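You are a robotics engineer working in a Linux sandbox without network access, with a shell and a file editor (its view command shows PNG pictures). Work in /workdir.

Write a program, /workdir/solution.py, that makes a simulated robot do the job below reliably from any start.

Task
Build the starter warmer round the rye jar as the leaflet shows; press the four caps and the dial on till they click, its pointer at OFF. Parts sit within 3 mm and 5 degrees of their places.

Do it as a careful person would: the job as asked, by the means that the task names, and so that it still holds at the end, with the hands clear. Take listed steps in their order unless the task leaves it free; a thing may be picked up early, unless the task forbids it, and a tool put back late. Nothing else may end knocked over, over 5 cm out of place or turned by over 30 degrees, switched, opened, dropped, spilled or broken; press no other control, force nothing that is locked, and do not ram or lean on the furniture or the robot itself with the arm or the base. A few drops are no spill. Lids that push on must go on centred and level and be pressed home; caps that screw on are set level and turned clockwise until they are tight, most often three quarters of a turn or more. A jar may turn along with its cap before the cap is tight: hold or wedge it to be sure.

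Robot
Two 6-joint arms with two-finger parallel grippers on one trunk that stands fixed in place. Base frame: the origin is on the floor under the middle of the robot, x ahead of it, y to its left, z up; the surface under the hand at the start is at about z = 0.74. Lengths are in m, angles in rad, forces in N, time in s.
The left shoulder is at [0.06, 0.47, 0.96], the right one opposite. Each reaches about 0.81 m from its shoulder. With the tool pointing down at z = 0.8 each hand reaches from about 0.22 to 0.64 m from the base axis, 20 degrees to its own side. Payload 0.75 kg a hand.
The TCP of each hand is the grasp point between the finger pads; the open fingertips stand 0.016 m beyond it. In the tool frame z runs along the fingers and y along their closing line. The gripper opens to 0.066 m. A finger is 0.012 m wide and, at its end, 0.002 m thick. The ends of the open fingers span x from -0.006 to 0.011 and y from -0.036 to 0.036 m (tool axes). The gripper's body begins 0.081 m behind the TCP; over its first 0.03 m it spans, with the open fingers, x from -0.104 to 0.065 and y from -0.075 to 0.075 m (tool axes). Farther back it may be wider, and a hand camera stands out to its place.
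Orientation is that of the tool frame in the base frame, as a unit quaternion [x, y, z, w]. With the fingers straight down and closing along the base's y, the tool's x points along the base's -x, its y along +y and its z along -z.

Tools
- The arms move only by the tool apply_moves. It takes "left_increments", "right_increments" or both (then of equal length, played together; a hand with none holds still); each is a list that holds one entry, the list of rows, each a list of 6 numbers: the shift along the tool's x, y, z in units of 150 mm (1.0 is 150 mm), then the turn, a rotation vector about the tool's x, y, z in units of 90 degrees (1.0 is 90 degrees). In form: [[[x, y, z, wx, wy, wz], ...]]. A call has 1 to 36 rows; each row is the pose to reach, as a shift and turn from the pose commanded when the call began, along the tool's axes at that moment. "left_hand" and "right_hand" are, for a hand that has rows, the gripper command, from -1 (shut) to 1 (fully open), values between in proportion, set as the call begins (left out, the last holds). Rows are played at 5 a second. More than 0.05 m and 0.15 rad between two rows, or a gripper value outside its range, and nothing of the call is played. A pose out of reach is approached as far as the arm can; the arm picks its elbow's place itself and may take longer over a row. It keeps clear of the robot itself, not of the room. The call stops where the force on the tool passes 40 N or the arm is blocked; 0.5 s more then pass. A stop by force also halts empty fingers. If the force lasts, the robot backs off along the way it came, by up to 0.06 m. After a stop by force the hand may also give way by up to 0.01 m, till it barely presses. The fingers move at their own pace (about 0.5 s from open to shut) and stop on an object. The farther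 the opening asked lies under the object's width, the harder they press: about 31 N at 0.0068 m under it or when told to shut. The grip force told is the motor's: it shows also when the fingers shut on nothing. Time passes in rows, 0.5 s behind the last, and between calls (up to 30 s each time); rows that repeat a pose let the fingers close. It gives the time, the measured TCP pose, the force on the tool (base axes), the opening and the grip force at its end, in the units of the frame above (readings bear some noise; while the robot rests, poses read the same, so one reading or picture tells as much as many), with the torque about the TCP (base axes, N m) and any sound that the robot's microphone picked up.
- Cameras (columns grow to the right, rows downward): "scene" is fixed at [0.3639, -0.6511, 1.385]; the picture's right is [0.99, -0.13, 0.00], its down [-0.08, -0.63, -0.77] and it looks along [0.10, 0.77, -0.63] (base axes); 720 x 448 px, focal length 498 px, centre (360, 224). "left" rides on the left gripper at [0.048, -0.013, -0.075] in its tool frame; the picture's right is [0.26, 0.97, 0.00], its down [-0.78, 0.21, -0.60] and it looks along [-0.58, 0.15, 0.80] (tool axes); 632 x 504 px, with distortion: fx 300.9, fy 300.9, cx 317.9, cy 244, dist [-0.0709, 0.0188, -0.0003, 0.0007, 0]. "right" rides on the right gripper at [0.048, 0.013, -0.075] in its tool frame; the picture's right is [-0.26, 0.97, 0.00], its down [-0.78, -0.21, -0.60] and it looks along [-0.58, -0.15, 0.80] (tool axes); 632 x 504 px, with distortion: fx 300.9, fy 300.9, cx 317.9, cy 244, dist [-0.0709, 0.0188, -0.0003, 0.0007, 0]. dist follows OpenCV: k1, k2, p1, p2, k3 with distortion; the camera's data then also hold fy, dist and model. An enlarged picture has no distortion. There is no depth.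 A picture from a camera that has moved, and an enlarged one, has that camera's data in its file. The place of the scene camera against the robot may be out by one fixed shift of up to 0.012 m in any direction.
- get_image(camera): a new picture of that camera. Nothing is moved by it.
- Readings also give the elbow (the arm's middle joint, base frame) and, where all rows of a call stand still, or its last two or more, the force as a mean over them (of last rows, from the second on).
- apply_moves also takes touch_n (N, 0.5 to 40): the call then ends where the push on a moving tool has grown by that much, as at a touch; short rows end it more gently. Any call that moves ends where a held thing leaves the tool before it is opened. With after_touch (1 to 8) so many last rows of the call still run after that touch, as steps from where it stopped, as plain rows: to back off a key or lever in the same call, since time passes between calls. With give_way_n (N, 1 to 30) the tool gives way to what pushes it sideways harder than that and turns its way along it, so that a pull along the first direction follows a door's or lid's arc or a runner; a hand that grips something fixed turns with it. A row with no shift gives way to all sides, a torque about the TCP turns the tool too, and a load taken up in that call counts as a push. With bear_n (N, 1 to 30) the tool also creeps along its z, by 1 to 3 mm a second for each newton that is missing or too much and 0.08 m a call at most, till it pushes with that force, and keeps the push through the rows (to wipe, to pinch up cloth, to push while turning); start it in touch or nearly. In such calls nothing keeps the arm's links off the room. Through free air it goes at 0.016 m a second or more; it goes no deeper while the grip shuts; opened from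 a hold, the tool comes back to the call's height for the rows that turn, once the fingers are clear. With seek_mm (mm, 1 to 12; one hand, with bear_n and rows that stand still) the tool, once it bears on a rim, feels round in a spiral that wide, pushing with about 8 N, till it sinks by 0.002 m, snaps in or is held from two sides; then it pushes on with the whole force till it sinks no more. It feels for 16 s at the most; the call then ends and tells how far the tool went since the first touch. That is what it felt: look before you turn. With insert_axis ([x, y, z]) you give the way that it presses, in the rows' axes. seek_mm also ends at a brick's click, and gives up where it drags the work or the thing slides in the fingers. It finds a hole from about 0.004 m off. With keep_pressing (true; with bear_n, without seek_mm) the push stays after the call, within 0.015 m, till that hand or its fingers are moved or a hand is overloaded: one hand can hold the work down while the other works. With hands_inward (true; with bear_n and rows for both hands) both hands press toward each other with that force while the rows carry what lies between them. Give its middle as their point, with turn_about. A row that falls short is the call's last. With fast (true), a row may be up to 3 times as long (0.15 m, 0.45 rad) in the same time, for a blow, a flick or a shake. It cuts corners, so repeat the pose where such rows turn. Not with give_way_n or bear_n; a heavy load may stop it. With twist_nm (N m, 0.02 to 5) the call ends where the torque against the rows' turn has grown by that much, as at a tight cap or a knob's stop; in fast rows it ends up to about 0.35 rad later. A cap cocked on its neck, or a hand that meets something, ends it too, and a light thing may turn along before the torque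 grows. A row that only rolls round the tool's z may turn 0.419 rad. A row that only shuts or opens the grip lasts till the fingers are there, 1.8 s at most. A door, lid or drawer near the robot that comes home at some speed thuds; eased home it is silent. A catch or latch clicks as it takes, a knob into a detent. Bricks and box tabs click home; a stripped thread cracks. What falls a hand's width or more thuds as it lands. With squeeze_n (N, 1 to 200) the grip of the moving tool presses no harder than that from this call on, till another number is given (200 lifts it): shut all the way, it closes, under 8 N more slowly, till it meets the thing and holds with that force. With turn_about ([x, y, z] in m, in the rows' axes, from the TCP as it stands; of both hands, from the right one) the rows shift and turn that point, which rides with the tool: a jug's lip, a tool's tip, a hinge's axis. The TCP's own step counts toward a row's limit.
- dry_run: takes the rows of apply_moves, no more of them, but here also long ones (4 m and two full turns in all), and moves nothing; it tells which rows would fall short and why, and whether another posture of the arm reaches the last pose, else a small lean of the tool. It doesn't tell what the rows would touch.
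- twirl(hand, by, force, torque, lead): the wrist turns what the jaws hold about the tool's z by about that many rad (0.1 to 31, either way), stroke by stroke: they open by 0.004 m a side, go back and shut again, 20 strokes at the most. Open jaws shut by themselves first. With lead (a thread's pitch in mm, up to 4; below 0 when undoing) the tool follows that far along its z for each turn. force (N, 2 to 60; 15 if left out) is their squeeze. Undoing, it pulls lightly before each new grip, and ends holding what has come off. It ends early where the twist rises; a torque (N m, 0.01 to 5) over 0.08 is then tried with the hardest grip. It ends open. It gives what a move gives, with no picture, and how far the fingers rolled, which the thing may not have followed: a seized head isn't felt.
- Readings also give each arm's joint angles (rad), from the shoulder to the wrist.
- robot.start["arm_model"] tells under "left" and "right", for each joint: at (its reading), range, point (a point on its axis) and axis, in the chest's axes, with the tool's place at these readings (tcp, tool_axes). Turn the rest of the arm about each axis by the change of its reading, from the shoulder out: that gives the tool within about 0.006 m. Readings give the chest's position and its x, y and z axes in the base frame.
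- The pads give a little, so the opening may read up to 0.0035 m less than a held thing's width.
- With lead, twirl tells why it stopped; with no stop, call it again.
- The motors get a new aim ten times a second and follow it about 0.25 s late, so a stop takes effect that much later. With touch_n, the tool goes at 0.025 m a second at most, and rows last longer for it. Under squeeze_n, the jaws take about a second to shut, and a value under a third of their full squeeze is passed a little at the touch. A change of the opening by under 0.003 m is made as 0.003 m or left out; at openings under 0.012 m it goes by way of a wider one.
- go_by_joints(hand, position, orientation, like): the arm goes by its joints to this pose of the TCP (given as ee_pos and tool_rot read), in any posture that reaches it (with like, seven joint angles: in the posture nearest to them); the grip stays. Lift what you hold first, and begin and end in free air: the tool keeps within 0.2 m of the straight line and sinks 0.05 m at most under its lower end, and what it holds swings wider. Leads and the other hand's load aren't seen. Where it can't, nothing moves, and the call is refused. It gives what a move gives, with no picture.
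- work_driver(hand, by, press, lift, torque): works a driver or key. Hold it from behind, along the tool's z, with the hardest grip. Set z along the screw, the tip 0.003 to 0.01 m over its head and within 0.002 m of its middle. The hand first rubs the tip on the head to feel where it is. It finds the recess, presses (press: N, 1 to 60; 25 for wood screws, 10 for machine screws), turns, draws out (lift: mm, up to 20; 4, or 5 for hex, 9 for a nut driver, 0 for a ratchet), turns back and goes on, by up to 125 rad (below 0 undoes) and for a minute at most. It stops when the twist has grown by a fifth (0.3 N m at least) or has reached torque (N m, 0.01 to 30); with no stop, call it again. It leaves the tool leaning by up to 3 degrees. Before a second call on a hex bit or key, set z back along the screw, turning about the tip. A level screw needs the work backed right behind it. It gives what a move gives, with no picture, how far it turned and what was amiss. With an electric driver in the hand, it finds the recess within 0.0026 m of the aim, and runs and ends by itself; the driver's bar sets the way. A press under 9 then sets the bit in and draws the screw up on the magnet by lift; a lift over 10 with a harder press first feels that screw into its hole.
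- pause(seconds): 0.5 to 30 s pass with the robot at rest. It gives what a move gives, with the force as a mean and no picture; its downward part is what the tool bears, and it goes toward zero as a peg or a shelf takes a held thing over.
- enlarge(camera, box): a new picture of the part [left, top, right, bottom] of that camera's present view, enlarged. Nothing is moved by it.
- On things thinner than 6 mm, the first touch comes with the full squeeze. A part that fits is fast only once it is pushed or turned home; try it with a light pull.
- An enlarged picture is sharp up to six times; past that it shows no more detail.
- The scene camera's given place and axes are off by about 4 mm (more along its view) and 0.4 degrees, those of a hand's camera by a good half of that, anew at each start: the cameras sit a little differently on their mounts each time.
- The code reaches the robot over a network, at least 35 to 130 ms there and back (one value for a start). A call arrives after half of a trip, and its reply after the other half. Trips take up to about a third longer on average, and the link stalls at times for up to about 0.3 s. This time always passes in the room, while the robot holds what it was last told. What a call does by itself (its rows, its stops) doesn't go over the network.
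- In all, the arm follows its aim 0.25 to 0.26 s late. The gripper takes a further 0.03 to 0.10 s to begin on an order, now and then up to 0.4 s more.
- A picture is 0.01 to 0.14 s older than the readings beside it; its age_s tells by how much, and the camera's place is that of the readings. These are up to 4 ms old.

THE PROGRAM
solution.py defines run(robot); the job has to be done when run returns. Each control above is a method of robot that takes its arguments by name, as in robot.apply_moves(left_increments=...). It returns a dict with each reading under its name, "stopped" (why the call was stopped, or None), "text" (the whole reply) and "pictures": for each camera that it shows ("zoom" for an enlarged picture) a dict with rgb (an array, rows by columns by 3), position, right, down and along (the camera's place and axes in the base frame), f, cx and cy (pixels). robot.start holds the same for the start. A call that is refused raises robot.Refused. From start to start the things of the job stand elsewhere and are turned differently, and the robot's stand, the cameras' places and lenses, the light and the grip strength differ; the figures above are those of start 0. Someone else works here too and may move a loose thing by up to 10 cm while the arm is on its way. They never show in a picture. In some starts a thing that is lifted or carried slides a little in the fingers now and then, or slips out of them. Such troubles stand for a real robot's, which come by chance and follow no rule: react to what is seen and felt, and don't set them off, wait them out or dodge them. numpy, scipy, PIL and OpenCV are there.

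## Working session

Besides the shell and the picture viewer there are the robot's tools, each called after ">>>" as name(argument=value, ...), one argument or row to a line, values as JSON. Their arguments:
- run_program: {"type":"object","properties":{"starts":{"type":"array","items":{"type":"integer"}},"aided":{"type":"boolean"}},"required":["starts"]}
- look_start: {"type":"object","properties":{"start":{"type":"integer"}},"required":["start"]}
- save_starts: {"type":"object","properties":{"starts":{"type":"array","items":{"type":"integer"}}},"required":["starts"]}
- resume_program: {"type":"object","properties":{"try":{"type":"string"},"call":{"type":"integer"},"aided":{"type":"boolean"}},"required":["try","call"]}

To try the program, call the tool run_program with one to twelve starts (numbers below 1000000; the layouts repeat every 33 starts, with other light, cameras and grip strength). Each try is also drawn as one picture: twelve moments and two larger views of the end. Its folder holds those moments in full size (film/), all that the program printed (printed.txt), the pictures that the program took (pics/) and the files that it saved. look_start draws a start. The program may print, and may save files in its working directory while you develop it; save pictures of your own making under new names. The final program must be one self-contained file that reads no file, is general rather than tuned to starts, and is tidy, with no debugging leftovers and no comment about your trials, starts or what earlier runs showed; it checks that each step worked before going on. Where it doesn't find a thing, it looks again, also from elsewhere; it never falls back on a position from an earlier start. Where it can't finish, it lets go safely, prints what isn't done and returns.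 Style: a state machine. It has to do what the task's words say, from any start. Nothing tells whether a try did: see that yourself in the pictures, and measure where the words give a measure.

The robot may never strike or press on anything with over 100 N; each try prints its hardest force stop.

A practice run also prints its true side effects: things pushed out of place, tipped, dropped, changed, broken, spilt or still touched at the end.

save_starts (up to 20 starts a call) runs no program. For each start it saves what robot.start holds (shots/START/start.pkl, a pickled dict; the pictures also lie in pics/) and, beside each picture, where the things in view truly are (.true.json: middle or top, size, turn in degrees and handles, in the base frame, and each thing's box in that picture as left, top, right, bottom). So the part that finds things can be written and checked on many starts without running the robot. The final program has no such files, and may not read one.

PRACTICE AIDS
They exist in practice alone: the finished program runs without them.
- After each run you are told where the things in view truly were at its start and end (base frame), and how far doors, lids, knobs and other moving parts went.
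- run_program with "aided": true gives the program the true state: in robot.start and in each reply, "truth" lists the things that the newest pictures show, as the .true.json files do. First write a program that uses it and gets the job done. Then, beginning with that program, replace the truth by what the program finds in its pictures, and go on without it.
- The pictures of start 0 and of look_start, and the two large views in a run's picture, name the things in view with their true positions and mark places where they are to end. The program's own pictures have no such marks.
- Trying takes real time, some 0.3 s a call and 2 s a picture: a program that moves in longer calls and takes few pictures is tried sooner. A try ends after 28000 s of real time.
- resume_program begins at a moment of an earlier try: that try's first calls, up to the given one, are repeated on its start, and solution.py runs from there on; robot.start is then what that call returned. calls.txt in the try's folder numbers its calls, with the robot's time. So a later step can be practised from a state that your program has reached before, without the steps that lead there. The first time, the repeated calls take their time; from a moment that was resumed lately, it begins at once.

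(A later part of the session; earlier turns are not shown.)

```bash
cd /workdir && cat src/e_bench.py
```

```text
# ---------------------------------------------------------------- the bench

WORKSPACE = (0.2, 0.84, -0.54, 0.56)
TABLE_TOP = block(0, 1.2, -1, 1, 0.6, TABLE)
NEIGHBOURS = [block(0.2, 1, 0.54, 1, TABLE, 0.86), block(0.7, 1, -1, -0.36, TABLE, 1.0)]
UNSURVEYED = [block(0.2, 0.75, -0.6, 0.6, TABLE, 0.885),
              Solid([(x, y, z) for x, z in ((0.62, TABLE), (0.78, 1.04), (1.0, TABLE)) for y in (-1, 1)])]
SURVEY_SPOTS = {"left": ((0.33, 0.05), (0.55, 0.05), (0.66, 0.15), (0.6, 0.33), (0.35, 0.33)),
                "right": ((0.33, -0.02), (0.55, -0.02), (0.62, -0.25), (0.38, -0.25))}
# Height, distance toward the shoulder, and in degrees how far round the base and how far turned the camera is.
BASE_POSTURES = ((0.32, 0.1, 0, 0), (0.25, 0.14, 70, -50), (0.25, 0.05, 0, -115), (0.24, 0.24, 0, -20),
                 (0.3, 0.18, -60, -30), (0.25, 0.14, -70, 60), (0.25, 0.05, 0, 115), (0.3, 0.18, 60, 40))
COARSE = np.array([8, 5, 3, 2, 1.2, 1]) * MM
FINE = np.array([3, 2, 1.2, 1, 1]) * MM


def clearance(bulk, solids, enough=0.03):
    """The least room between some balls and some solids, told up to what is enough."""
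    least, lows, highs = enough, bulk[:, :3] - bulk[:, 3:] - enough, bulk[:, :3] + bulk[:, 3:] + enough
    lowest, highest = lows.min(0), highs.max(0)
    for solid in solids:
        low, high = solid.corners.min(0), solid.corners.max(0)
        if (highest > low).all() and (lowest < high).all():
            near = bulk[((highs > low) & (lows < high)).all(1)]
            least = (solid.gap(near[:, :3]) - near[:, 3]).min(initial=least)
    return least


class Clutter:
    """All that is neither bare table nor a known thing, taken to stand some centimetres high."""
    top = TABLE + 0.05

    def __init__(self, views, solids):
        self.grid = grid = Grid(*WORKSPACE, 0.004)
        bare, steepest = np.zeros((2, len(grid.ys), len(grid.xs)))
        for view in views:
            wood, shown = grid.seen(view, view.mask("wood"), TABLE)
            hidden = grid.seen(view, view.shade(solids, 6), TABLE)[0] > 0
            steep = shown * np.where(hidden, 0.01, unit(view.eye - grid.points(TABLE))[..., 2])
            bare, steepest = np.where(steep > steepest, np.maximum(wood, hidden), bare), np.maximum(steep, steepest)
        patches = cv2.connectedComponents(cv2.morphologyEx((bare > 0.5).astype("u1"), cv2.MORPH_OPEN, np.ones((3, 3), "u1")))[1]
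        taken = (patches != np.bincount(patches[patches > 0]).argmax()).astype("u1")
        taken = cv2.morphologyEx(taken, cv2.MORPH_OPEN, np.ones((4, 4), "u1"))
        taken[[0, -1]] = taken[:, [0, -1]] = 1
        self.distance = (cv2.distanceTransform(1 - taken, cv2.DIST_L2, 5) - cv2.distanceTransform(taken, cv2.DIST_L2, 5)) * grid.cell
        self.corners = np.array([(WORKSPACE[0], WORKSPACE[2], TABLE), (WORKSPACE[1], WORKSPACE[3], self.top)])

    def gap(self, points):
        column, row = np.clip(self.grid.cells(points), 0, np.array(self.distance.shape[::-1]) - 1).T
        return np.maximum(self.distance[row, column], points[:, 2] - self.top)


class Bench:
    """What is known of the things on the table, and the means to look at them and to move among them."""

    def __init__(self, robot):
        self.robot = robot
        self.left, self.right = self.arms = Arm(robot, "left"), Arm(robot, "right")
        self.lenses = {arm: robot.start["pictures"][arm.name] for arm in self.arms}
        self.base, self.clutter = None, None
        self.things, self.parked = [], set()
        self.stands, self.sightings = [], []  # the poses that the base has had, and how the hands saw it there

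    def all(self, kind):
        return [thing for thing in self.things if isinstance(thing, kind)]

    def carrier(self, thing):
        """What a thing stands in or on, or None where that is the table."""
        return next((other for other in self.things if thing in other.riders), None)

    def loose(self):
        """The parts that stand on the table."""
        return [part for part in self.all((Dial, Plate, Jar, Frame, Cap, Lid)) if not self.carrier(part)]

    def lifted(self, thing):
        if self.carrier(thing):
            self.carrier(thing).riders.remove(thing)

    def bodies(self, *without):
        return [solid for thing in self.things if thing not in without for solid in thing.bodies()]

    def obstacles(self, *without):
        return [TABLE_TOP] + NEIGHBOURS + ([self.clutter] if self.clutter else UNSURVEYED) + self.bodies(*without)

    # ---- moving

    def route(self, arm, goal, hand, solids):
        """The lowest way up, across and down to a set of joint readings that keeps clear, or None."""
        def room(path):
            return clearance(np.vstack([arm.bulk(joints, hand) for joints in path]), solids)

        def rise(joints, height):
            tool = arm.tool_at(joints)
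            count = int(np.ceil(max(height - tool[2, 3], 0) / 0.03))
            return [joints] + [arm.drawn_in(raised(tool, (height - tool[2, 3]) * (k + 1) / count)) for k in range(count)]

        ends = min(room([arm.joints]), room([goal]))
        best = None
        for height in np.arange(min(arm.tool[2, 3], arm.tool_at(goal)[2, 3]), 1.14, 0.025):
            up, down = rise(arm.joints, height), rise(goal, height)[::-1]
            if any(joints is None for joints in up + down):
                break
            across = list(np.linspace(up[-1], down[0], int(abs(down[0] - up[-1]).max() / 0.04) + 2))
            free = min(room(across) - 0.01, room(up + down))
            if best is None or free > best[0] + 0.001:
                best = free, up[1:] + up[-1:] * (len(up) > 1) + across[-1:] * (1 + (len(down) > 1)) + down[1:]
            if free > min(0.015, ends - 0.001) and room(across) > 0.02:
                break
        return best[1] if best and best[0] > min(0, ends - 0.011) else None

    def travel(self, arm, goal, opening=None):
        """Takes an arm, with what it holds, to a set of joint readings; the other arm gets out of the way first."""
        other = self.left if arm is self.right else self.right
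        if other not in self.parked and self.base:
            self.park(other)
        self.go(arm, goal, opening)

    def go(self, arm, goal, opening=None):
        hand = hand_balls(round(max(arm.opening, opening or 0), 3))
        if arm.load:
            hand = np.vstack([hand, balls(carry(inverse(arm.hold), arm.load.skin()), 0)])
        path = None if goal is None else self.route(arm, goal, hand, self.obstacles(arm.load))
        if path is None:
            raise Setback(f"there is no clear way for the {arm.name} arm")
        self.parked.discard(arm)
        arm.pursue(path, rest=2, opening=opening)

    def park(self, arm):
        self.go(arm, arm.solve(pointing_down((0.33, 0.45 * arm.side, 1.06), 0)))
        self.parked.add(arm)

    # ---- looking

    def picture(self, arm, around=None, margin=0.02):
        """A new picture from a hand at rest; enlarged, where points are given, to what lies round them."""
        if around is None:
            return View(self.robot.get_image(camera=arm.name)["pictures"][arm.name], arm)
        whole = View(self.lenses[arm], arm)
        pixels = whole.pixels(around)
        pad = margin * whole.focal / np.linalg.norm(around.mean(0) - whole.eye)
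        low, high = np.clip(pixels.min(0) - pad, 0, whole.size), np.clip(pixels.max(0) + pad, 0, whole.size)
        size = whole.size * np.clip(((high - low) / whole.size).max(), 1 / 5, 1)
        corner = np.clip((low + high - size) / 2, 0, whole.size - size)
        box = [int(round(value)) for value in (*corner, *corner + size)]
        return View(self.robot.enlarge(camera=arm.name, box=box)["pictures"]["zoom"], arm)

    def face(self, arm, target, height, away=0.0, round_by=0.0, turn=0.0, opening=WIDEST):
        """Shows a point to a hand's camera, from a height over it and some way toward the shoulder."""
        bearing = arm.bearing(target)
        for extra in np.arange(0, 0.3, 0.02):
            eye = target + height * UP - rot([0, 0, bearing + round_by]) @ [away, 0, 0] - rot([0, 0, bearing]) @ [extra, 0, 0]
            joints = arm.solve(arm.looking(eye, target, bearing + turn))
            if joints is not None and clearance(arm.bulk(joints, hand_balls(WIDEST)), self.obstacles()) > 0.015:
                self.travel(arm, joints, opening)
                return True
        return False

    def screens(self, thing):
        """The solids that can hide a part of a thing."""
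        foot = thing.frame[2, 3]
        return [solid for other in self.things if other is not thing and not isinstance(other, Pane)
                for solid in other.bodies() if solid.corners[:, 2].max() > foot + 0.005]

    # ---- calibration

    def glimpse_base(self, view, middle, half):
        """The base as one picture shows it, allowing for a camera whose pose is known only roughly."""
        grid = Grid(middle[0] - half, middle[0] + half, middle[1] - half, middle[1] + half, 0.004)
        image, shown = Base.mosaic([view], grid)
        yaws = Base.yaws()
        scores = np.array([likeness(image, shown, *Base.pattern(*grid.stencil(0.165, yaw))) for yaw in yaws])
        fits = []
        for sector in np.split(np.arange(len(yaws)), 6):
            for score, row, column in grid.peaks(scores[sector].max(0), 2, 0.05):
                if score > 0.6 * scores.max():
                    yaw = yaws[sector[scores[sector, row, column].argmax()]]
                    fits.append(fit([view], Base.outline, flat(grid.xs[column], grid.ys[row], BASE_TOP, yaw),
                                    [0.03] * 3 + [0.1] * 3, np.array([10, 7, 4, 2.5, 1.5, 1]) * MM))
        best = max(fits, key=lambda found: found.count * found.support, default=None)
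        return best if best and best.support > 0.65 and best.count > 90 else None

    def search_base(self):
        for arm, x, y in ((self.left, 0.46, 0.08), (self.left, 0.56, 0.1), (self.left, 0.38, 0.02),
                          (self.right, 0.5, -0.1), (self.left, 0.48, 0.25), (self.right, 0.4, -0.2)):
            other = self.left if arm is self.right else self.right
            if other not in self.parked:
                self.park(other)
            if self.face(arm, np.array([x, y, BASE_TOP]), 0.36, 0.1, opening=0):
                found = self.glimpse_base(self.picture(arm), (x, y), 0.3)
                if found:
                    self.base = self.base or Base(found.frame)
                    self.base.move(level(found.frame, BASE_TOP))
                    return
        raise Setback("the base is not in sight")

    def sight_base(self, arm, count):
        """Measures the base from so many postures of an arm, and corrects the arm's errors by them."""
        middle, seen = carry(self.base.frame, [0, -0.0285, 0]), 0
        for height, away, round_by, turn in BASE_POSTURES:
            if seen == count or not self.face(arm, middle, height, away, round_by * DEG, turn * DEG, opening=0):
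                continue
            view = self.picture(arm, self.base.bodies()[0].corners, 0.015 if seen > 2 else 0.04)
            found = self.glimpse_base(view, middle, 0.2)
            if found:
                seen += 1
                spread = np.linalg.inv(found.information) + np.diag([0.2 * MM] * 3 + [0.0007] * 3) ** 2
                self.sightings.append((arm, view.joints, inverse(view.frame) @ found.frame, len(self.stands) - 1,
                                       np.linalg.cholesky(np.linalg.inv(spread)).T))
                self.adjust()
        if seen < count * 0.6:
            raise Lost(self.base, f"is not seen well enough by the {arm.name} camera")

    def calibrate(self, count):
        """Measures the base where it now stands with both hands."""
        self.stands.append(self.base.frame)
        for arm in self.arms:
            self.sight_base(arm, count)

    def adjust(self):
        """Finds the encoder offsets, camera mounts and base poses that explain all sightings of the base."""
        stands, split = self.stands, 2 * len(ERRORS)
        spreads = np.r_[ERRORS, ERRORS, np.ones(3 * len(stands))]

        def misses(values):
            for arm, errors in zip(self.arms, (values * spreads)[:split].reshape(2, -1)):
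                arm.correct(errors)
            self.stands = [stand @ flat(x, y, 0, yaw) for stand, (x, y, yaw) in zip(stands, values[split:].reshape(-1, 3))]
            return np.concatenate([values] + [weight @ untwist(inverse(arm.tool_at(joints) @ arm.mount @ seen) @ self.stands[k])
                                              for arm, joints, seen, k, weight in self.sightings])

        values = np.r_[self.left.errors, self.right.errors, np.zeros(3 * len(stands))] / spreads
        misses(least_squares(misses, values, x_scale="jac", loss="soft_l1", f_scale=2, max_nfev=12).x)
        self.base.move(self.stands[-1])

    # ---- finding things

    def overview(self, arm, spots):
        """Pictures from high above some places on the table."""
        return [self.picture(arm) for x, y in spots
                if self.face(arm, np.array([x, y, TABLE]), 0.38, 0.08, 0, -arm.bearing((x, y)))]

    def learn_wood(self, arm, views):
        grid = Grid(0.3, 0.64, -0.3, 0.33, 0.005)
        seen = [grid.seen(view, view.rgb.astype("f4"), TABLE) for view in views]
        arm.wood = np.median(np.vstack([image[shown] for image, shown in seen]), 0)

    def find(self, kind, views, area, count, others):
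        """Up to so many things of a kind in an area, apart from some other solids."""
        things = []
        for _, frame in candidates(kind, views, area, count, others):
            frame = kind.turned(frame, views)
            spread = [0.004, 0.004, 1e-5, 1e-5, 1e-5, 0.05]
            things.append(kind(fit(views, kind.outline, frame, spread, COARSE[1:4], self.screens(kind(frame))).frame))
        return things

    def take_stock(self, views):
        """Finds all things in the pictures; returns the names of those that are missing."""
        self.things, missing = [self.base], []
        for view in views:
            view.place()
        for kind, count in ((Leaflet, 1), (Lid, 1), (Frame, 1), (Jar, 1), (PostRack, 1), (PaneRack, 1), (Plate, 1),
                            (Dial, 1), (Cap, 4)):
            found = self.find(kind, views, WORKSPACE, count, self.bodies())
            self.things += found
            missing += [kind.name] * (count - len(found))
        for rack_kind, kind in ((PostRack, Post), (PaneRack, Pane)):
            for rack in self.all(rack_kind):
                rack.riders = [kind(rack.frame @ flat(0, y, RACK_FLOOR - TABLE)) for y in rack.slots]
                self.things += rack.riders
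        if not missing:
            self.clutter = Clutter(views, self.bodies())
        return missing

    def relocate(self, thing):
        """Looks for a thing from above: round its last place, and then all over the table."""
        if isinstance(thing, Base):
            return self.search_base()
        if isinstance(thing, (Post, Pane)):
            raise Lost(thing, "has fallen")
        x, y = thing.frame[:2, 3]
        nearer = min(self.arms, key=lambda arm: np.linalg.norm(arm.shoulder[:2] - (x, y)))
        rounds = ((nearer, ((x, y), (x - 0.08, y + 0.06), (x + 0.05, y - 0.06))),
                  *((arm, SURVEY_SPOTS[arm.name]) for arm in self.arms))
        views = []
        for arm, spots in rounds:
            views += self.overview(arm, spots)
            found = views and self.find(type(thing), views, WORKSPACE, 1, self.bodies(thing, *thing.riders))
            if found:
                turn = wrap(yaw_of(found[0].frame) - yaw_of(thing.frame), thing.period or 2 * np.pi)
                return thing.move(flat(*found[0].frame[:3, 3], yaw_of(thing.frame) + turn))
        raise Lost(thing, "is nowhere to be seen")
```

```bash
cd /workdir && cat src/f_plan.py
```

```text
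# ---------------------------------------------------------------- planning

SOCKET_DEPTH = 0.0205
SHOULDERS = Post.shoulder - SOCKET_DEPTH  # how high the frame lies over the base
TOWER = slab(0.061, 0.061, 0, SHOULDERS + 0.02)
HOVER = 0.018  # how high over its way in a part is first held
DRAG_STEP = 0.01
RUBBING = 0.08  # how far from its middle, on the whole, the base rubs on the table
WORTH_A_DRAG = 2.5  # the least gain in cost for which a thing is dragged
LEAST_BEND = 0.56  # the elbow's reading at the longest reach that leaves room to correct


@dataclass(eq=False)
class Seat:
    """A part's place on the base."""
    kind: type
    place: np.ndarray
    rise: float  # how far the part goes in
    period: float  # the turn after which the part fits again; 0 if it fits at any turn
    part: Thing = None  # what has been put there
    clicked: bool = False
    done: bool = False  # whether that sits as it should

    def targets(self, base):
        turns = np.arange(0, 2 * np.pi - 1e-6, self.period or 15 * DEG)
        return [(0.0, base @ self.place @ flat(yaw=yaw)) for yaw in turns]


def leaflet_steps():
    """The seats of the leaflet's steps 2 to 9. Within a step the order is free."""
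    return [[Seat(Dial, flat(0.035, -0.093, 0.001, QUARTER), 0.011, 2 * np.pi)],
            [Seat(Plate, flat(z=MM), 0.003, 0)],
            [Seat(Jar, flat(z=MM + Plate.height), 0.0, 0)],
            [Seat(Post, flat(x, y, -SOCKET_DEPTH), SOCKET_DEPTH, QUARTER) for x, y in CORNERS],
            [Seat(Pane, flat(yaw=k * QUARTER) @ flat(0, 0.05, MM), SHOULDERS - MM, np.pi) for k in range(4)],
            [Seat(Frame, flat(z=SHOULDERS), Post.height - Post.shoulder, QUARTER)],
            [Seat(Cap, flat(x, y, SHOULDERS + Frame.height), 0.008, 0) for x, y in CORNERS],
            [Seat(Lid, flat(z=SHOULDERS + Frame.height - 0.0058), 0.006, QUARTER)]]


@dataclass
class Plan:
    """One arm's way to take a part and put it somewhere."""
    cost: float
    arm: Arm
    part: Thing
    hold: np.ndarray  # the tool's pose in the part's frame
    target: np.ndarray  # the part's pose at the end


@dataclass
class Drag:
    """One arm's way to slide the base, or a rack, over the table by a handle."""
    arm: Arm
    thing: Thing
    handle: Thing
    hold: np.ndarray  # the tool's pose in the handle's frame
    path: list  # the thing's poses on the way
    in_the_way: list  # the parts that have to be put aside first


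def standing_off(kind, hold):
    """The hold drawn back along the fingers till their tips are well over the part."""
    return hold @ flat(z=(kind.height - kind.lowest + 0.016) / hold[2, 2])


def strain(arm, tools, opening, solids):
    """How awkward some tool poses are for an arm; endless where it cannot take them or would touch something."""
    postures = []
    for tool in tools:
        postures.append(arm.solve(tool))
        if postures[-1] is None or postures[-1][2] < LEAST_BEND or abs(postures[-1] - postures[-2:][0]).max() > 1:
            return np.inf
    postures = np.array(postures)
    bulk = np.vstack([arm.bulk(joints, hand_balls(opening)) for joints in postures])
    if clearance(bulk, solids) < 0.0005:
        return np.inf
    tight = max(0.0, 1 - clearance(bulk + [0, 0, 0.007, 0], solids) / 0.008)
    stretched, straight = max(0.0, 1.0 - postures[:, 2].min()), max(0.0, 0.7 - postures[:, 4].min())
    near_end = max(0.0, abs(postures[:, 5]).max() - 2.6)
    return 4 * tight + 12 * stretched ** 2 + 20 * (straight ** 2 + near_end) + 0.05 * (postures[0, [3, 5]] ** 2).sum()


def ways_to_take(bench, parts, care=1.0, further=(), without=()):
    """Yields the cost, part, arm and hold of each way to take one of some parts, after the cost of its tilt alone."""
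    kind, obstacles = type(parts[0]), [bench.obstacles(part, *without) + list(further) for part in parts]
    tilts = range(kind.tilts[0], kind.tilts[1] + 1, 5)
    for tilting, degrees in sorted((care * (degrees / 15) ** 2 + excess(-degrees, 20, 8), degrees) for degrees in tilts):
        for (part, solids), arm, hold in itertools.product(zip(parts, obstacles), bench.arms, kind.holds(degrees)):
            tools = part.frame @ hold, raised(part.frame @ hold, part.lift), part.frame @ standing_off(kind, hold)
            yield tilting, tilting + strain(arm, tools, kind.opening(), solids), part, arm, hold


def cost_to_take(bench, part, further=(), without=()):
    """The least cost of taking a part, with some further solids in the way or without some things."""
    least = np.inf
    for tilting, taking, *_ in ways_to_take(bench, [part], 1.0, further, without):
        if tilting >= least:
            break
        least = min(least, taking)
    return least


def best_plan(bench, parts, targets, seat=None, limit=np.inf):
    """The easiest way for either arm to put one of some parts at one of some poses, or None.

    The targets are pairs of a cost and a pose, the cheapest first; they lie on the table unless a seat is given.
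    """
    best, known, rise = None, {}, seat.rise if seat else 0.0
    solids = bench.obstacles(*parts[:1] * (len(parts) == 1))
    for tilting, taking, part, arm, hold in ways_to_take(bench, parts, 1.0 if seat else 0.4):
        if tilting + targets[0][0] >= limit:
            break
        for cost, target in targets:
            if taking + cost >= limit:
                break
            end = target @ hold
            key = arm.name, (end.round(4) + 0.0).tobytes()
            if key not in known:
                known[key] = strain(arm, [raised(end, up) for up in (rise + HOVER, rise / 2, 0)], part.opening(), solids)
            if taking + cost + known[key] < limit:
                limit = taking + cost + known[key]
                best = Plan(limit, arm, part, hold, target)
    return best


class Floor:
    """How far each spot of the table lies from the clutter, and from each of some groups of solids."""

    def __init__(self, bench, groups):
        self.grid = grid = bench.clutter.grid
        free = [~np.any([grid.covered(solid) for solid in group], 0) for group in groups]
        self.maps = np.array([bench.clutter.distance + 0.005] + [
            (cv2.distanceTransform(cells.astype("u1"), cv2.DIST_L2, 5) - 0.5) * grid.cell for cells in free])

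    def room(self, points):
        """The least distance of each set of points from the clutter and from each group."""
        column, row = np.moveaxis(np.clip(self.grid.cells(points), 0, np.array(self.maps.shape[:0:-1]) - 1), -1, 0)
        return self.maps[:, row, column].min(-1)


def reaches(bench, places):
    """How far some places lie from the left and from the right shoulder."""
    return [np.linalg.norm(places[..., :2] - arm.shoulder[:2], axis=-1) for arm in bench.arms]


def excess(length, easy, unit_of_cost):
    return (np.maximum(length - easy, 0) / unit_of_cost) ** 2


def placed(poses, points):
    """Points of a thing, seen from above, at each of some rows of x, y and yaw."""
    spots = (poses[..., :1] + 1j * poses[..., 1:2]) + np.exp(1j * poses[..., 2:]) * (points[:, 0] + 1j * points[:, 1])
    return np.stack([spots.real, spots.imag], -1)


def awkwardness(bench, thing, poses, shielded):
    """What it would cost to work with the base, or a rack, at some rows of x, y and yaw.

    A rack has to end near where it stood, and away from the parts that it shields from the hands.
    """
    if isinstance(thing, Base):
        left, right = reaches(bench, poses)
        return excess(left, 0.49, 0.018) + 8 * np.log1p(excess(right, 0.57, 0.022) / 8)
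    slots = placed(poses, carry(inverse(thing.frame), [rider.frame[:3, 3] for rider in thing.riders]))
    close = sum(excess(-np.linalg.norm(slots - part.frame[:2, 3], axis=-1).min(-1), -0.19, 0.012) for part in shielded)
    strayed = np.linalg.norm(poses[..., :2] - thing.home[:2, 3], axis=-1) > 0.04
    strayed |= abs(wrap(poses[..., 2] - yaw_of(thing.home))) > 17 * DEG
    return excess(reaches(bench, slots)[0].max(-1), thing.easy_reach, 0.012) + close + 1000 * strayed


def trails(thing, grip):
    """The rows of x, y and yaw that a thing goes through, step by step, when a point of it is led along various curves.

    The base is too heavy to be turned by the fingers, so it trails; a rack turns with the hand.
    """
    heading, bend = np.array(list(itertools.product(np.arange(0, 360, 10) * DEG, (-12, -6, 0, 6, 12)))).T
    lever = grip - complex(*thing.solids[0].corners.mean(0)[:2])
    yaw, rows = yaw_of(thing.frame) + 0 * bend, []
    point = complex(*thing.frame[:2, 3]) + grip * np.exp(1j * yaw)
    for step in range(28):
        way = DRAG_STEP * np.exp(1j * (heading + bend * DRAG_STEP * step))
        trailing = (way * np.conj(lever * np.exp(1j * yaw))).imag / (RUBBING ** 2 + abs(lever) ** 2)
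        point, yaw = point + way, yaw + (trailing if isinstance(thing, Base) else bend * DRAG_STEP / 2)
        middle = point - grip * np.exp(1j * yaw)
        rows.append(np.c_[middle.real, middle.imag, yaw])
    return np.stack(rows, 1)


def plan_drag(bench, thing, stuck=()):
    """A drag that brings the base, or a rack, within easier reach, or None. What is stuck cannot be put aside."""
    now = np.array([*thing.frame[:2, 3], yaw_of(thing.frame)])
    shielded = [part for part in bench.all((Dial, Plate, Jar)) if thing is not bench.base and not bench.carrier(part)
                and apart(part.frame, thing.frame) < 0.3 and cost_to_take(bench, part) == np.inf]
    best, limit = None, awkwardness(bench, thing, now, shielded) - WORTH_A_DRAG
    if limit < 0:
        return None
    others = [other for other in bench.things if other is not thing and not bench.carrier(other)]
    floor, solids = Floor(bench, [other.bodies() for other in others]), bench.obstacles(thing, *thing.riders)
    tolls = np.array([np.inf] + [1.0 if other in bench.loose() and other not in stuck else np.inf for other in others])
    low, high = thing.solids[0].corners.min(0), thing.solids[0].corners.max(0)
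    rim = rectangle(low[0], high[0], low[1], high[1], 0, -0.004, 0.012)
    margins = np.minimum(0.012, floor.room(placed(now, rim)) - 0.003)[:, None, None]

    @lru_cache(maxsize=None)
    def pulls(x, y):
        paths = trails(thing, complex(x, y))
        blocked = np.logical_or.accumulate(floor.room(placed(paths, rim)) < margins, -1)
        costs = awkwardness(bench, thing, paths, shielded) + np.where(blocked, tolls[:, None, None], 0).sum(0)
        return paths, blocked, costs + 6 * DRAG_STEP * np.arange(paths.shape[1])

    for tilting, taking, handle, arm, hold in ways_to_take(bench, [thing] if thing is bench.base else thing.riders, 0.2):
        if taking >= limit:
            continue
        inward = inverse(thing.frame) @ handle.frame @ hold
        paths, blocked, costs = pulls(*carry(inward, [0, 0, FINGERTIP - handle.bite])[:2].round(2))
        for curve in np.argsort(costs.min(1))[:12]:
            steps = costs[curve].argmin()
            if taking + costs[curve, steps] >= limit:
                break
            path = [flat(x, y, thing.floor, yaw) for x, y, yaw in paths[curve, steps::-2][::-1]]
            cost = taking + costs[curve, steps] + strain(arm, [step @ inward for step in [thing.frame] + path], handle.opening(), solids)
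            if cost < limit:
                limit, best = cost, Drag(arm, thing, handle, hold, path, list(itertools.compress(others, blocked[1:, curve, steps])))
    return best


def free_spots(bench, part, cost_at, count, keep_off=()):
    """Some good places on the table for a part, well apart; each is a list of pairs of cost and pose, variously turned."""
    floor = Floor(bench, [bench.bodies(part) + list(keep_off)])
    room = floor.maps.min(0) - part.skin()[:, 0].max()
    costs = cost_at(floor.grid.points(TABLE)) + excess(-room, -0.045, 0.02) + 1000 * (room < 0.012)
    spots = []
    for score, row, column in floor.grid.peaks(-costs, count, 0.03):
        turns = np.array([0, 1, -1, 2, -2, 3, -3, 4, -4, 5, -5, 6, -6, 8, -8, 10, -10, 12]) * 15 * DEG
        poses = [flat(floor.grid.xs[column], floor.grid.ys[row], TABLE, yaw_of(part.frame) + turn) for turn in turns]
        spots.append([(-score, spot) for spot in poses if score > -1000 and floor.room(carry(spot, part.skin())).min() > 0.008])
    return [spot for spot in spots if spot]


def spots_for(bench, arm, part, count, keep_off=()):
    """Free places near a part that lie within an arm's easy reach."""
    def cost_at(places):
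        reach = reaches(bench, places)[bench.arms.index(arm)]
        return excess(reach, 0.53, 0.04) + excess(-reach, -0.33, 0.02) + 4 * np.linalg.norm(places - part.frame[:3, 3], axis=-1)

    return free_spots(bench, part, cost_at, count, keep_off)


def plan_aside(bench, part, keep_off, base):
    """A way to put a part off some solids and, if there is room, well away from where the base is to stand; or None."""
    for reach in (0.15, 0.12, 0.07):
        solids = keep_off + [drum(reach, 0, MM).at(base)]
        targets = [target for arm in bench.arms for spot in spots_for(bench, arm, part, 8, solids) for target in spot]
        plan = targets and best_plan(bench, [part], sorted(targets, key=lambda target: target[0]))
        if plan:
            return plan


def shut_in(bench, part):
    """Whether a part that is wanted late would be hard to get at once the walls stand."""
    return cost_to_take(bench, part, [TOWER.at(bench.base.frame)]) > cost_to_take(bench, part) + 4


def plan_access(bench, parts):
    """A way to put aside a loose part that keeps the hands from one of some parts, or None."""
    for part, other in itertools.product(parts, bench.loose()):
        if other is not part and apart(part.frame, other.frame) < 0.2 and cost_to_take(bench, part, without=[other]) < np.inf:
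            plan = plan_aside(bench, other, [drum(0.15, 0, MM).at(part.frame)], bench.base.frame)
            if plan and cost_to_take(bench, part) == np.inf:
                return plan


def plan_relay(bench, parts, seat, limit):
    """A way to stand a part on the table where it is easier to take to its seat, with either arm; or None."""
    part, best = min(parts, key=lambda part: abs(part.frame[1, 3])), None
    start, nearer = part.frame, bench.arms[np.argmin(reaches(bench, part.frame[:, 3]))]
    shared = free_spots(bench, part, lambda places: excess(np.maximum(*reaches(bench, places)), 0.55, 0.03), 7)
    for spot in shared + spots_for(bench, nearer, part, 4):
        first = best_plan(bench, [part], [(0.0, target) for _, target in spot], limit=limit)
        if first:
            part.frame = first.target
            second = best_plan(bench, [part], seat.targets(bench.base.frame), seat, limit - first.cost)
            part.frame = start
            if second:
                best, limit = first, first.cost + second.cost - 0.5
    return best
```

```bash
cd /workdir && cat src/g_hands.py src/h_job.py
```

```text
# ---------------------------------------------------------------- handling

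# Where a part is aimed, in millimetres off its seat, at each try to get it in.
TRIES = ((0, 0), (0, 0), (2, 0), (-1, 1.7), (-1, -1.7))


class Hands:
    """Picks parts up and puts them down, each time guided by the hand's own camera."""

    def __init__(self, bench):
        self.bench, self.robot = bench, bench.robot

    # ---- looking from close by

    def sight(self, arm, thing, reaches=COARSE):
        """Measures a thing that stands free; returns its pose as this posture of the arm shows it."""
        bench = self.bench
        view = bench.picture(arm, np.vstack([solid.corners for solid in thing.bodies()]), 0.015)
        found = fit([view], thing.outline, thing.frame, [0.005, 0.005, 0.0015, 0.004, 0.004, 0.05], reaches, bench.screens(thing))
        self.robot.note("sight", thing.name, untwist(inverse(thing.frame) @ found.frame) * 1e3, round(found.support, 2), found.count)
        if found.support < 0.45 or found.count < 12:
            raise Lost(thing, "is not where it was")
        thing.move(level(found.frame, thing.frame[2, 3]))
        return level(found.frame, found.frame[2, 3])

    def sight_load(self, arm, view):
        """Measures how the part lies in the fingers, in which it may have slid down."""
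        part, fingers = arm.load, view.fingers
        if not arm.has_hold():
            raise Setback(f"the {part.name} is no longer between the fingers")
        view.fingers = [] if part.racked else fingers
        outline, fits = joined((part.outline, inverse(arm.hold), ())), []
        for slide in (0, 0.004, 0.008, 0.013):
            fits.append(fit([view], outline, raised(view.tool, -slide), [0.003, 0.0015, 0.003, part.swing / 2, part.swing, 0.03], FINE))
            if fits[0].support > 0.8:
                break
        view.fingers = fingers
        found = max(fits, key=lambda found: found.support + 0.1 * (found is fits[0]))
        self.robot.note("hold", untwist(inverse(view.tool) @ found.frame) * 1e3, round(found.support, 2), found.count)
        if found.support > 0.35:
            arm.hold = arm.hold @ inverse(found.frame) @ view.tool
        part.frame = view.tool @ inverse(arm.hold)

    def sight_assembly(self, view, without):
        """Measures the base by itself and its posts, or by the top frame; returns its pose as this picture shows it."""
        bench, base = self.bench, self.bench.base
        riders = [part for part in base.riders if part is not without]
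        marks = [part for part in riders if isinstance(part, Frame)] or [base] + [part for part in riders if isinstance(part, Post)]
        inward = inverse(base.frame)
        outline = joined(*[(mark.outline, inward @ mark.frame, [solid.at(inward) for solid in bench.screens(mark)]) for mark in marks])
        found = fit([view], outline, base.frame, [0.002, 0.002, 0.0015, 0.003, 0.003, 0.008], COARSE[1:])
        self.robot.note("base", untwist(inverse(base.frame) @ found.frame) * 1e3, round(found.support, 2), found.count)
        if found.support < 0.35 and found.sought > 50:
            raise Lost(base, "is not where it was")
        if found.count < 25:
            return base.frame
        base.move(level(found.frame, BASE_TOP))
        return found.frame

    # ---- taking

    def grasp(self, arm, part, hold):
        """Shuts the fingers on a part, looking at it on the way down and once more before they close."""
        self.bench.travel(arm, arm.solve(part.frame @ standing_off(type(part), hold)), part.opening())
        seen = self.sight(arm, part)
        arm.shift(seen @ standing_off(type(part), hold) @ flat(z=0.006))
        arm.shift(seen @ hold @ flat(z=-0.014), stride=0.01)
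        if arm.glide(seen @ hold, np.zeros(3), gate=0.007) > 0.003:
            raise Lost(part, "is in the way of the fingers")
        astray = untwist(inverse(self.sight(arm, part, FINE) @ hold) @ arm.tool)
        if np.hypot(*astray[:2]) > 0.004:
            raise Setback(f"the fingers are not round the middle of the {part.name}")
        arm.grip(0)
        self.robot.note("grip", astray * 1e3, arm.opening * 1e3)
        if abs(arm.opening - part.width + 0.001) > 0.004 or arm.opening < 0.0007:
            raise Lost(part, "is not between the fingers")
        arm.load, arm.hold = part, hold @ twist(astray * [1, 0, 1, 0, 1, 0])

    def lift(self, arm, height):
        """Takes the held part straight up, and out of what it stood in."""
        arm.shift(raised(arm.tool, height), stride=0.008)
        self.bench.lifted(arm.load)

    def let_go(self, arm):
        part = arm.load
        arm.grip(part.opening())
        arm.load = None
        arm.shift(arm.tool @ inverse(arm.hold) @ standing_off(type(part), arm.hold), stride=0.01)

    def withdraw(self, arm):
        """Draws an empty hand back from among the things."""
        if clearance(arm.bulk(arm.joints, hand_balls(WIDEST)), self.bench.obstacles()) < 0.015:
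            arm.grip(min(arm.opening + 0.008, WIDEST))
            path = [arm.drawn_in(arm.tool @ flat(z=-back)) for back in np.arange(1, 7) * 0.01]
            arm.pursue([joints for joints in path if joints is not None] or [arm.joints])

    # ---- putting

    def lower(self, arm, target, rise, past=0.002):
        """Eases the held part down to a pose, the last of the way inside something; returns how far it falls short."""
        return arm.glide(raised(target, -past) @ arm.hold, inverse(arm.hold)[:3, 3], gate=rise + past + 0.001) - past

    def set_down(self, arm, target):
        """Stands the held part on the table or in its rack, and lets go."""
        part, rise = arm.load, (RACK_TOP - RACK_FLOOR) * arm.load.racked
        self.bench.travel(arm, arm.solve(raised(target, rise + HOVER) @ arm.hold))
        self.sight_load(arm, self.bench.picture(arm))
        for offset in TRIES:
            arm.shift(raised(target, rise + 0.009) @ arm.hold, stride=0.006)
            if self.lower(arm, target @ flat(*np.multiply(offset, MM)), rise) < 0.005:
                part.frame = level(arm.tool @ inverse(arm.hold), part.floor)
                return self.let_go(arm)
        raise Setback(f"the {part.name} does not go down")

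    def insert(self, arm, seat, place):
        """Carries the held part over its seat and lowers it in, feeling for the way where it lands on a rim."""
        part, bench = arm.load, self.bench
        enough = seat.rise - 0.004 if part.clicks else 0.003
        bench.travel(arm, arm.solve(raised(bench.base.frame @ place, seat.rise + HOVER) @ arm.hold))
        for offset in (None,) + TRIES:
            view = bench.picture(arm)
            self.sight_load(arm, view)
            target = self.sight_assembly(view, part) @ place
            if offset:
                short = self.lower(arm, target @ flat(*np.multiply(offset, MM)), seat.rise)
                for _ in range(2):
                    if short > enough and seat.rise and not arm.clicked:
                        arm.seek()
                        short = (arm.tool @ inverse(arm.hold))[2, 3] - target[2, 3]
                        self.robot.note("seek", untwist(inverse(target) @ arm.tool @ inverse(arm.hold)) * 1e3)
                        if short > seat.rise - 0.002:
                            break
                self.robot.note("down", short * 1e3, arm.force)
                if short < enough or arm.clicked:
                    part.frame = bench.base.frame @ place
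                    return
                arm.shift(raised(arm.tool, seat.rise + 0.004 - min(short, seat.rise)), stride=0.008)
            arm.shift(raised(target, seat.rise + 0.009) @ arm.hold, stride=0.005)
        raise Setback(f"the {part.name} does not go into its place")

    def press(self, arm):
        """Presses the held part home; tells whether it clicked."""
        if not arm.clicked:
            arm.bear(10, 16, 22, 28)
        arm.grip(None)
        return arm.clicked

    def misfit(self, arm, seat):
        """Measures a part that has been let go; returns its shift and turn from its seat."""
        part, bench = seat.part, self.bench
        place = inverse(bench.base.frame) @ part.frame
        base = self.sight_assembly(bench.picture(arm), part)
        view = bench.picture(arm, np.vstack([solid.corners for solid in part.bodies()]), 0.015)
        spread = [0.004, 0.004, 0.003] + [0.03 if part.radius > 0.05 else 0.004] * 2 + [0.2]
        found = fit([view], part.outline, part.turned(base @ place, [view]), spread, COARSE[1:], bench.screens(part))
        error = untwist(level(inverse(base @ seat.place) @ found.frame, (inverse(base @ seat.place) @ found.frame)[2, 3]))
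        error[3], error[5] = lean_of(found.frame), wrap(error[5], seat.period) if seat.period else 0
        self.robot.note("check", error * 1e3, round(found.support, 2), found.count)
        if found.support < 0.35:
            raise Lost(part, "is not in its place")
        part.frame = bench.base.frame @ level(inverse(base) @ found.frame, (inverse(base) @ found.frame)[2, 3])
        return error

    # ---- dragging

    def drag(self, drag):
        """Slides the base, or a rack, over the table leg by leg; the hand turns as the base is seen to turn."""
        arm, thing, bench = drag.arm, drag.thing, self.bench
        self.grasp(arm, drag.handle, drag.hold)
        inward = inverse(thing.frame) @ drag.handle.frame @ drag.hold
        pivot, astray = flat(*carry(inward, [0, 0, FINGERTIP - drag.handle.bite])), 0.0
        for step in drag.path:
            arm.shift(step @ pivot @ flat(yaw=astray) @ inverse(pivot) @ inward, stride=0.006, touching=True)
            thing.move(level(arm.tool @ inverse(inward), thing.floor))
            if thing is bench.base:
                view = bench.picture(arm)
                guesses = [thing.frame @ pivot @ flat(yaw=yaw) @ inverse(pivot) for yaw in (0, -0.08, 0.08)]
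                found = max((fit([view], Base.outline, guess, [0.005, 0.005, 0.002, 0.01, 0.01, 0.1], COARSE) for guess in guesses),
                            key=lambda found: found.count)
                if found.support > 0.5:
                    thing.move(level(found.frame, BASE_TOP))
                    astray = wrap(yaw_of(thing.frame) - yaw_of(step))
                    astray -= np.clip(2 * astray, -0.06, 0.06)
                self.robot.note("drag", untwist(inverse(step) @ thing.frame) * 1e3, round(found.support, 2), arm.force, arm.opening * 1e3)
            if not arm.has_hold() or abs(astray) > 0.2:
                raise Lost(thing, "does not follow the hand")
        self.let_go(arm)


# ---------------------------------------------------------------- the job

MOST_SETBACKS = 14
MOST_DRAGS = 6
EASY = 4.0  # the cost up to which a direct way is taken without a thought of handing the part on


class Job:
    """The state machine. Each state does one thing and returns the next state."""

    def __init__(self, robot):
        self.robot, self.bench = robot, Bench(robot)
        self.hands, self.steps = Hands(self.bench), leaflet_steps()
        self.seat = self.plan = None  # the seat being filled, and the way being taken
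        self.origin = None  # where the part in the hand came from: its pose and what it stood in
        self.drags, self.stuck = 0, []  # how many drags there were, and the parts not to be put aside any more
        self.trouble, self.setbacks = None, 0

    def run(self, state):
        while state:
            self.robot.state(self, state)
            try:
                state = state()
            except (Setback, self.robot.Refused) as trouble:
                print(f"Setback: {trouble}.")
                self.trouble, self.setbacks = trouble, self.setbacks + 1
                state = self.recover if self.setbacks <= MOST_SETBACKS else self.finish

    def seats(self):
        return [seat for step in self.steps for seat in step]

    # ---- getting ready

    def calibrate(self):
        self.bench.search_base()
        self.bench.calibrate(len(BASE_POSTURES))
        return self.survey

    def survey(self):
        """Finds all things; while some are missing, it looks from further places."""
        bench, views = self.bench, []
        for shift in ((0, 0), (0.06, 0.07), (-0.05, -0.08)):
            for arm in bench.arms:
                new = bench.overview(arm, np.add(SURVEY_SPOTS[arm.name], shift))
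                bench.learn_wood(arm, new)
                views += new
            missing = bench.take_stock(views)
            if not missing:
                return self.arrange
        raise Setback("not found: " + ", ".join(missing))

    def arrange(self):
        """Step 1: stands the racks and the base where the hands can work, with what is in the way put aside."""
        bench, self.seat = self.bench, None
        for thing in bench.all(PostRack) + bench.all(PaneRack) + [bench.base]:
            self.plan = self.drags < MOST_DRAGS and plan_drag(bench, thing, self.stuck)
            if self.plan and not self.plan.in_the_way:
                return self.drag
            if self.plan:
                part, path = self.plan.in_the_way[0], self.plan.path
                swept = [solid.at(step) for step in path for solid in thing.solids]
                self.plan = plan_aside(bench, part, swept, path[-1] if thing is bench.base else bench.base.frame)
                self.stuck += [] if self.plan else [part]
                return self.pick if self.plan else self.arrange
        return self.clear

    def drag(self):
        self.drags += 1
        self.hands.drag(self.plan)
        return self.arrange

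    def clear(self):
        """Moves away what the walls would shut in, and measures the base anew if it has moved."""
        bench = self.bench
        if apart(bench.base.frame, bench.stands[-1]) > 0.01:
            bench.calibrate(4)
        for part in bench.all((Frame, Cap, Lid)):
            if part not in self.stuck and apart(part.frame, bench.base.frame) < 0.2 and shut_in(bench, part):
                self.plan = plan_aside(bench, part, [], bench.base.frame)
                self.stuck.append(part)
                if self.plan:
                    return self.pick
        return self.choose

    # ---- one part after the other

    def choose(self):
        """Takes up the leaflet's next step: its farthest seat first, with the part that is easiest to bring."""
        bench = self.bench
        step = next((step for step in self.steps if not all(seat.done for seat in step)), None)
        if step is None:
            return self.finish
        seats = sorted((seat for seat in step if not seat.done),
                       key=lambda seat: (not seat.part, -reaches(bench, (bench.base.frame @ seat.place)[:, 3])[0]))
        for seat in seats:
            parts = [seat.part] if seat.part else [part for part in bench.all(seat.kind) if part not in bench.base.riders]
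            self.seat, self.plan = seat, best_plan(bench, parts, seat.targets(bench.base.frame), seat)
            if not (seat.kind.racked or seat.part or self.plan and self.plan.cost < EASY):
                relay = plan_relay(bench, parts, seat, self.plan.cost - 2 if self.plan else np.inf)
                if relay:
                    self.seat, self.plan = None, relay
            if self.plan:
                return self.reseat if seat.part else self.pick
        self.seat, self.plan = None, plan_access(bench, parts)
        if self.plan:
            return self.pick
        raise Setback(f"no {step[0].kind.name} can be brought to its place")

    def pick(self):
        arm, part = self.plan.arm, self.plan.part
        self.hands.grasp(arm, part, self.plan.hold)
        self.origin = part.frame, self.bench.carrier(part)
        self.hands.lift(arm, part.lift)
        return self.insert if self.seat else self.put_aside

    def put_aside(self):
        self.hands.set_down(self.plan.arm, self.plan.target)
        return self.choose if self.bench.base.riders else self.arrange

    def insert(self):
        arm, seat, base = self.plan.arm, self.seat, self.bench.base
        turn = yaw_of(inverse(base.frame @ seat.place) @ self.plan.target)
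        arm.clicked = False
        self.hands.insert(arm, seat, seat.place @ flat(yaw=turn - (wrap(turn, seat.period) if seat.period else 0)))
        seat.part = arm.load
        base.riders.append(seat.part)
        return self.press if seat.kind.clicks else self.release

    def press(self):
        self.seat.clicked = self.hands.press(self.plan.arm)
        return self.release

    def release(self):
        self.hands.let_go(self.plan.arm)
        return self.check

    def check(self):
        arm, seat = self.plan.arm, self.seat
        x, y, z, lean, _, turn = self.hands.misfit(arm, seat)
        if seat.kind.clicks and not seat.clicked:
            raise Setback(f"the {seat.kind.name} has not clicked")
        if np.hypot(x, y) > 0.0025 or z > 0.003 or lean > 3.5 * DEG or abs(turn) > 3 * DEG:
            raise Setback(f"the {seat.kind.name} does not sit right")
        seat.done = True
        seat.part.frame = self.bench.base.frame @ seat.place @ flat(yaw=yaw_of(inverse(self.bench.base.frame @ seat.place) @ seat.part.frame))
        return self.choose

    def reseat(self):
        """Takes hold of a part that does not sit right: to turn and press it, or to lift it and put it in anew."""
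        arm, seat, part = self.plan.arm, self.seat, self.seat.part
        self.hands.grasp(arm, part, self.plan.hold)
        arm.clicked = seat.clicked
        if not part.clicks or not seat.clicked and apart(part.frame, self.bench.base.frame @ seat.place) > 0.0025:
            seat.part = None
            self.hands.lift(arm, seat.rise + 0.008)
            return self.insert
        if seat.period:
            turn = yaw_of(inverse(part.frame) @ self.bench.base.frame @ seat.place)
            arm.shift(arm.tool @ inverse(arm.hold) @ flat(yaw=turn) @ arm.hold)
        return self.press

    # ---- when something has gone wrong, and at the end

    def free_hands(self):
        """Puts back what a hand holds and draws both hands clear; returns a part that has slipped out, if any."""
        bench, fallen = self.bench, None
        for arm in bench.arms:
            part = arm.load
            if part and not arm.has_hold():
                fallen, arm.load = part, None
                part.frame = level(arm.tool @ inverse(arm.hold), part.floor)
                bench.lifted(part)
            elif part and (part is bench.base or bench.carrier(part)):
                self.hands.let_go(arm)
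            elif part:
                self.hands.set_down(arm, self.origin[0])
                if self.origin[1]:
                    self.origin[1].riders.append(part)
            self.hands.withdraw(arm)
        return fallen

    def recover(self):
        bench = self.bench
        lost = self.free_hands() or getattr(self.trouble, "thing", None)
        if not bench.clutter:
            return self.calibrate
        if lost:
            for seat in self.seats():
                if seat.part is lost:
                    seat.part, seat.done = None, False
                    bench.lifted(lost)
            bench.relocate(bench.carrier(lost) or lost)
        return self.choose if bench.base.riders else self.arrange

    def finish(self):
        """Leaves the hands empty and clear, and tells what is not done."""
        for action in [self.free_hands] + [lambda arm=arm: self.bench.park(arm) for arm in self.bench.arms]:
            try:
                action()
            except (Setback, self.robot.Refused) as trouble:
                print(f"While clearing the hands: {trouble}.")
        left = [seat.kind.name for seat in self.seats() if not seat.done]
        print("Not done: " + ", ".join(left) + "." if left else "The warmer is built.")


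def run(robot):
    job = Job(robot)
    job.run(job.calibrate)
```

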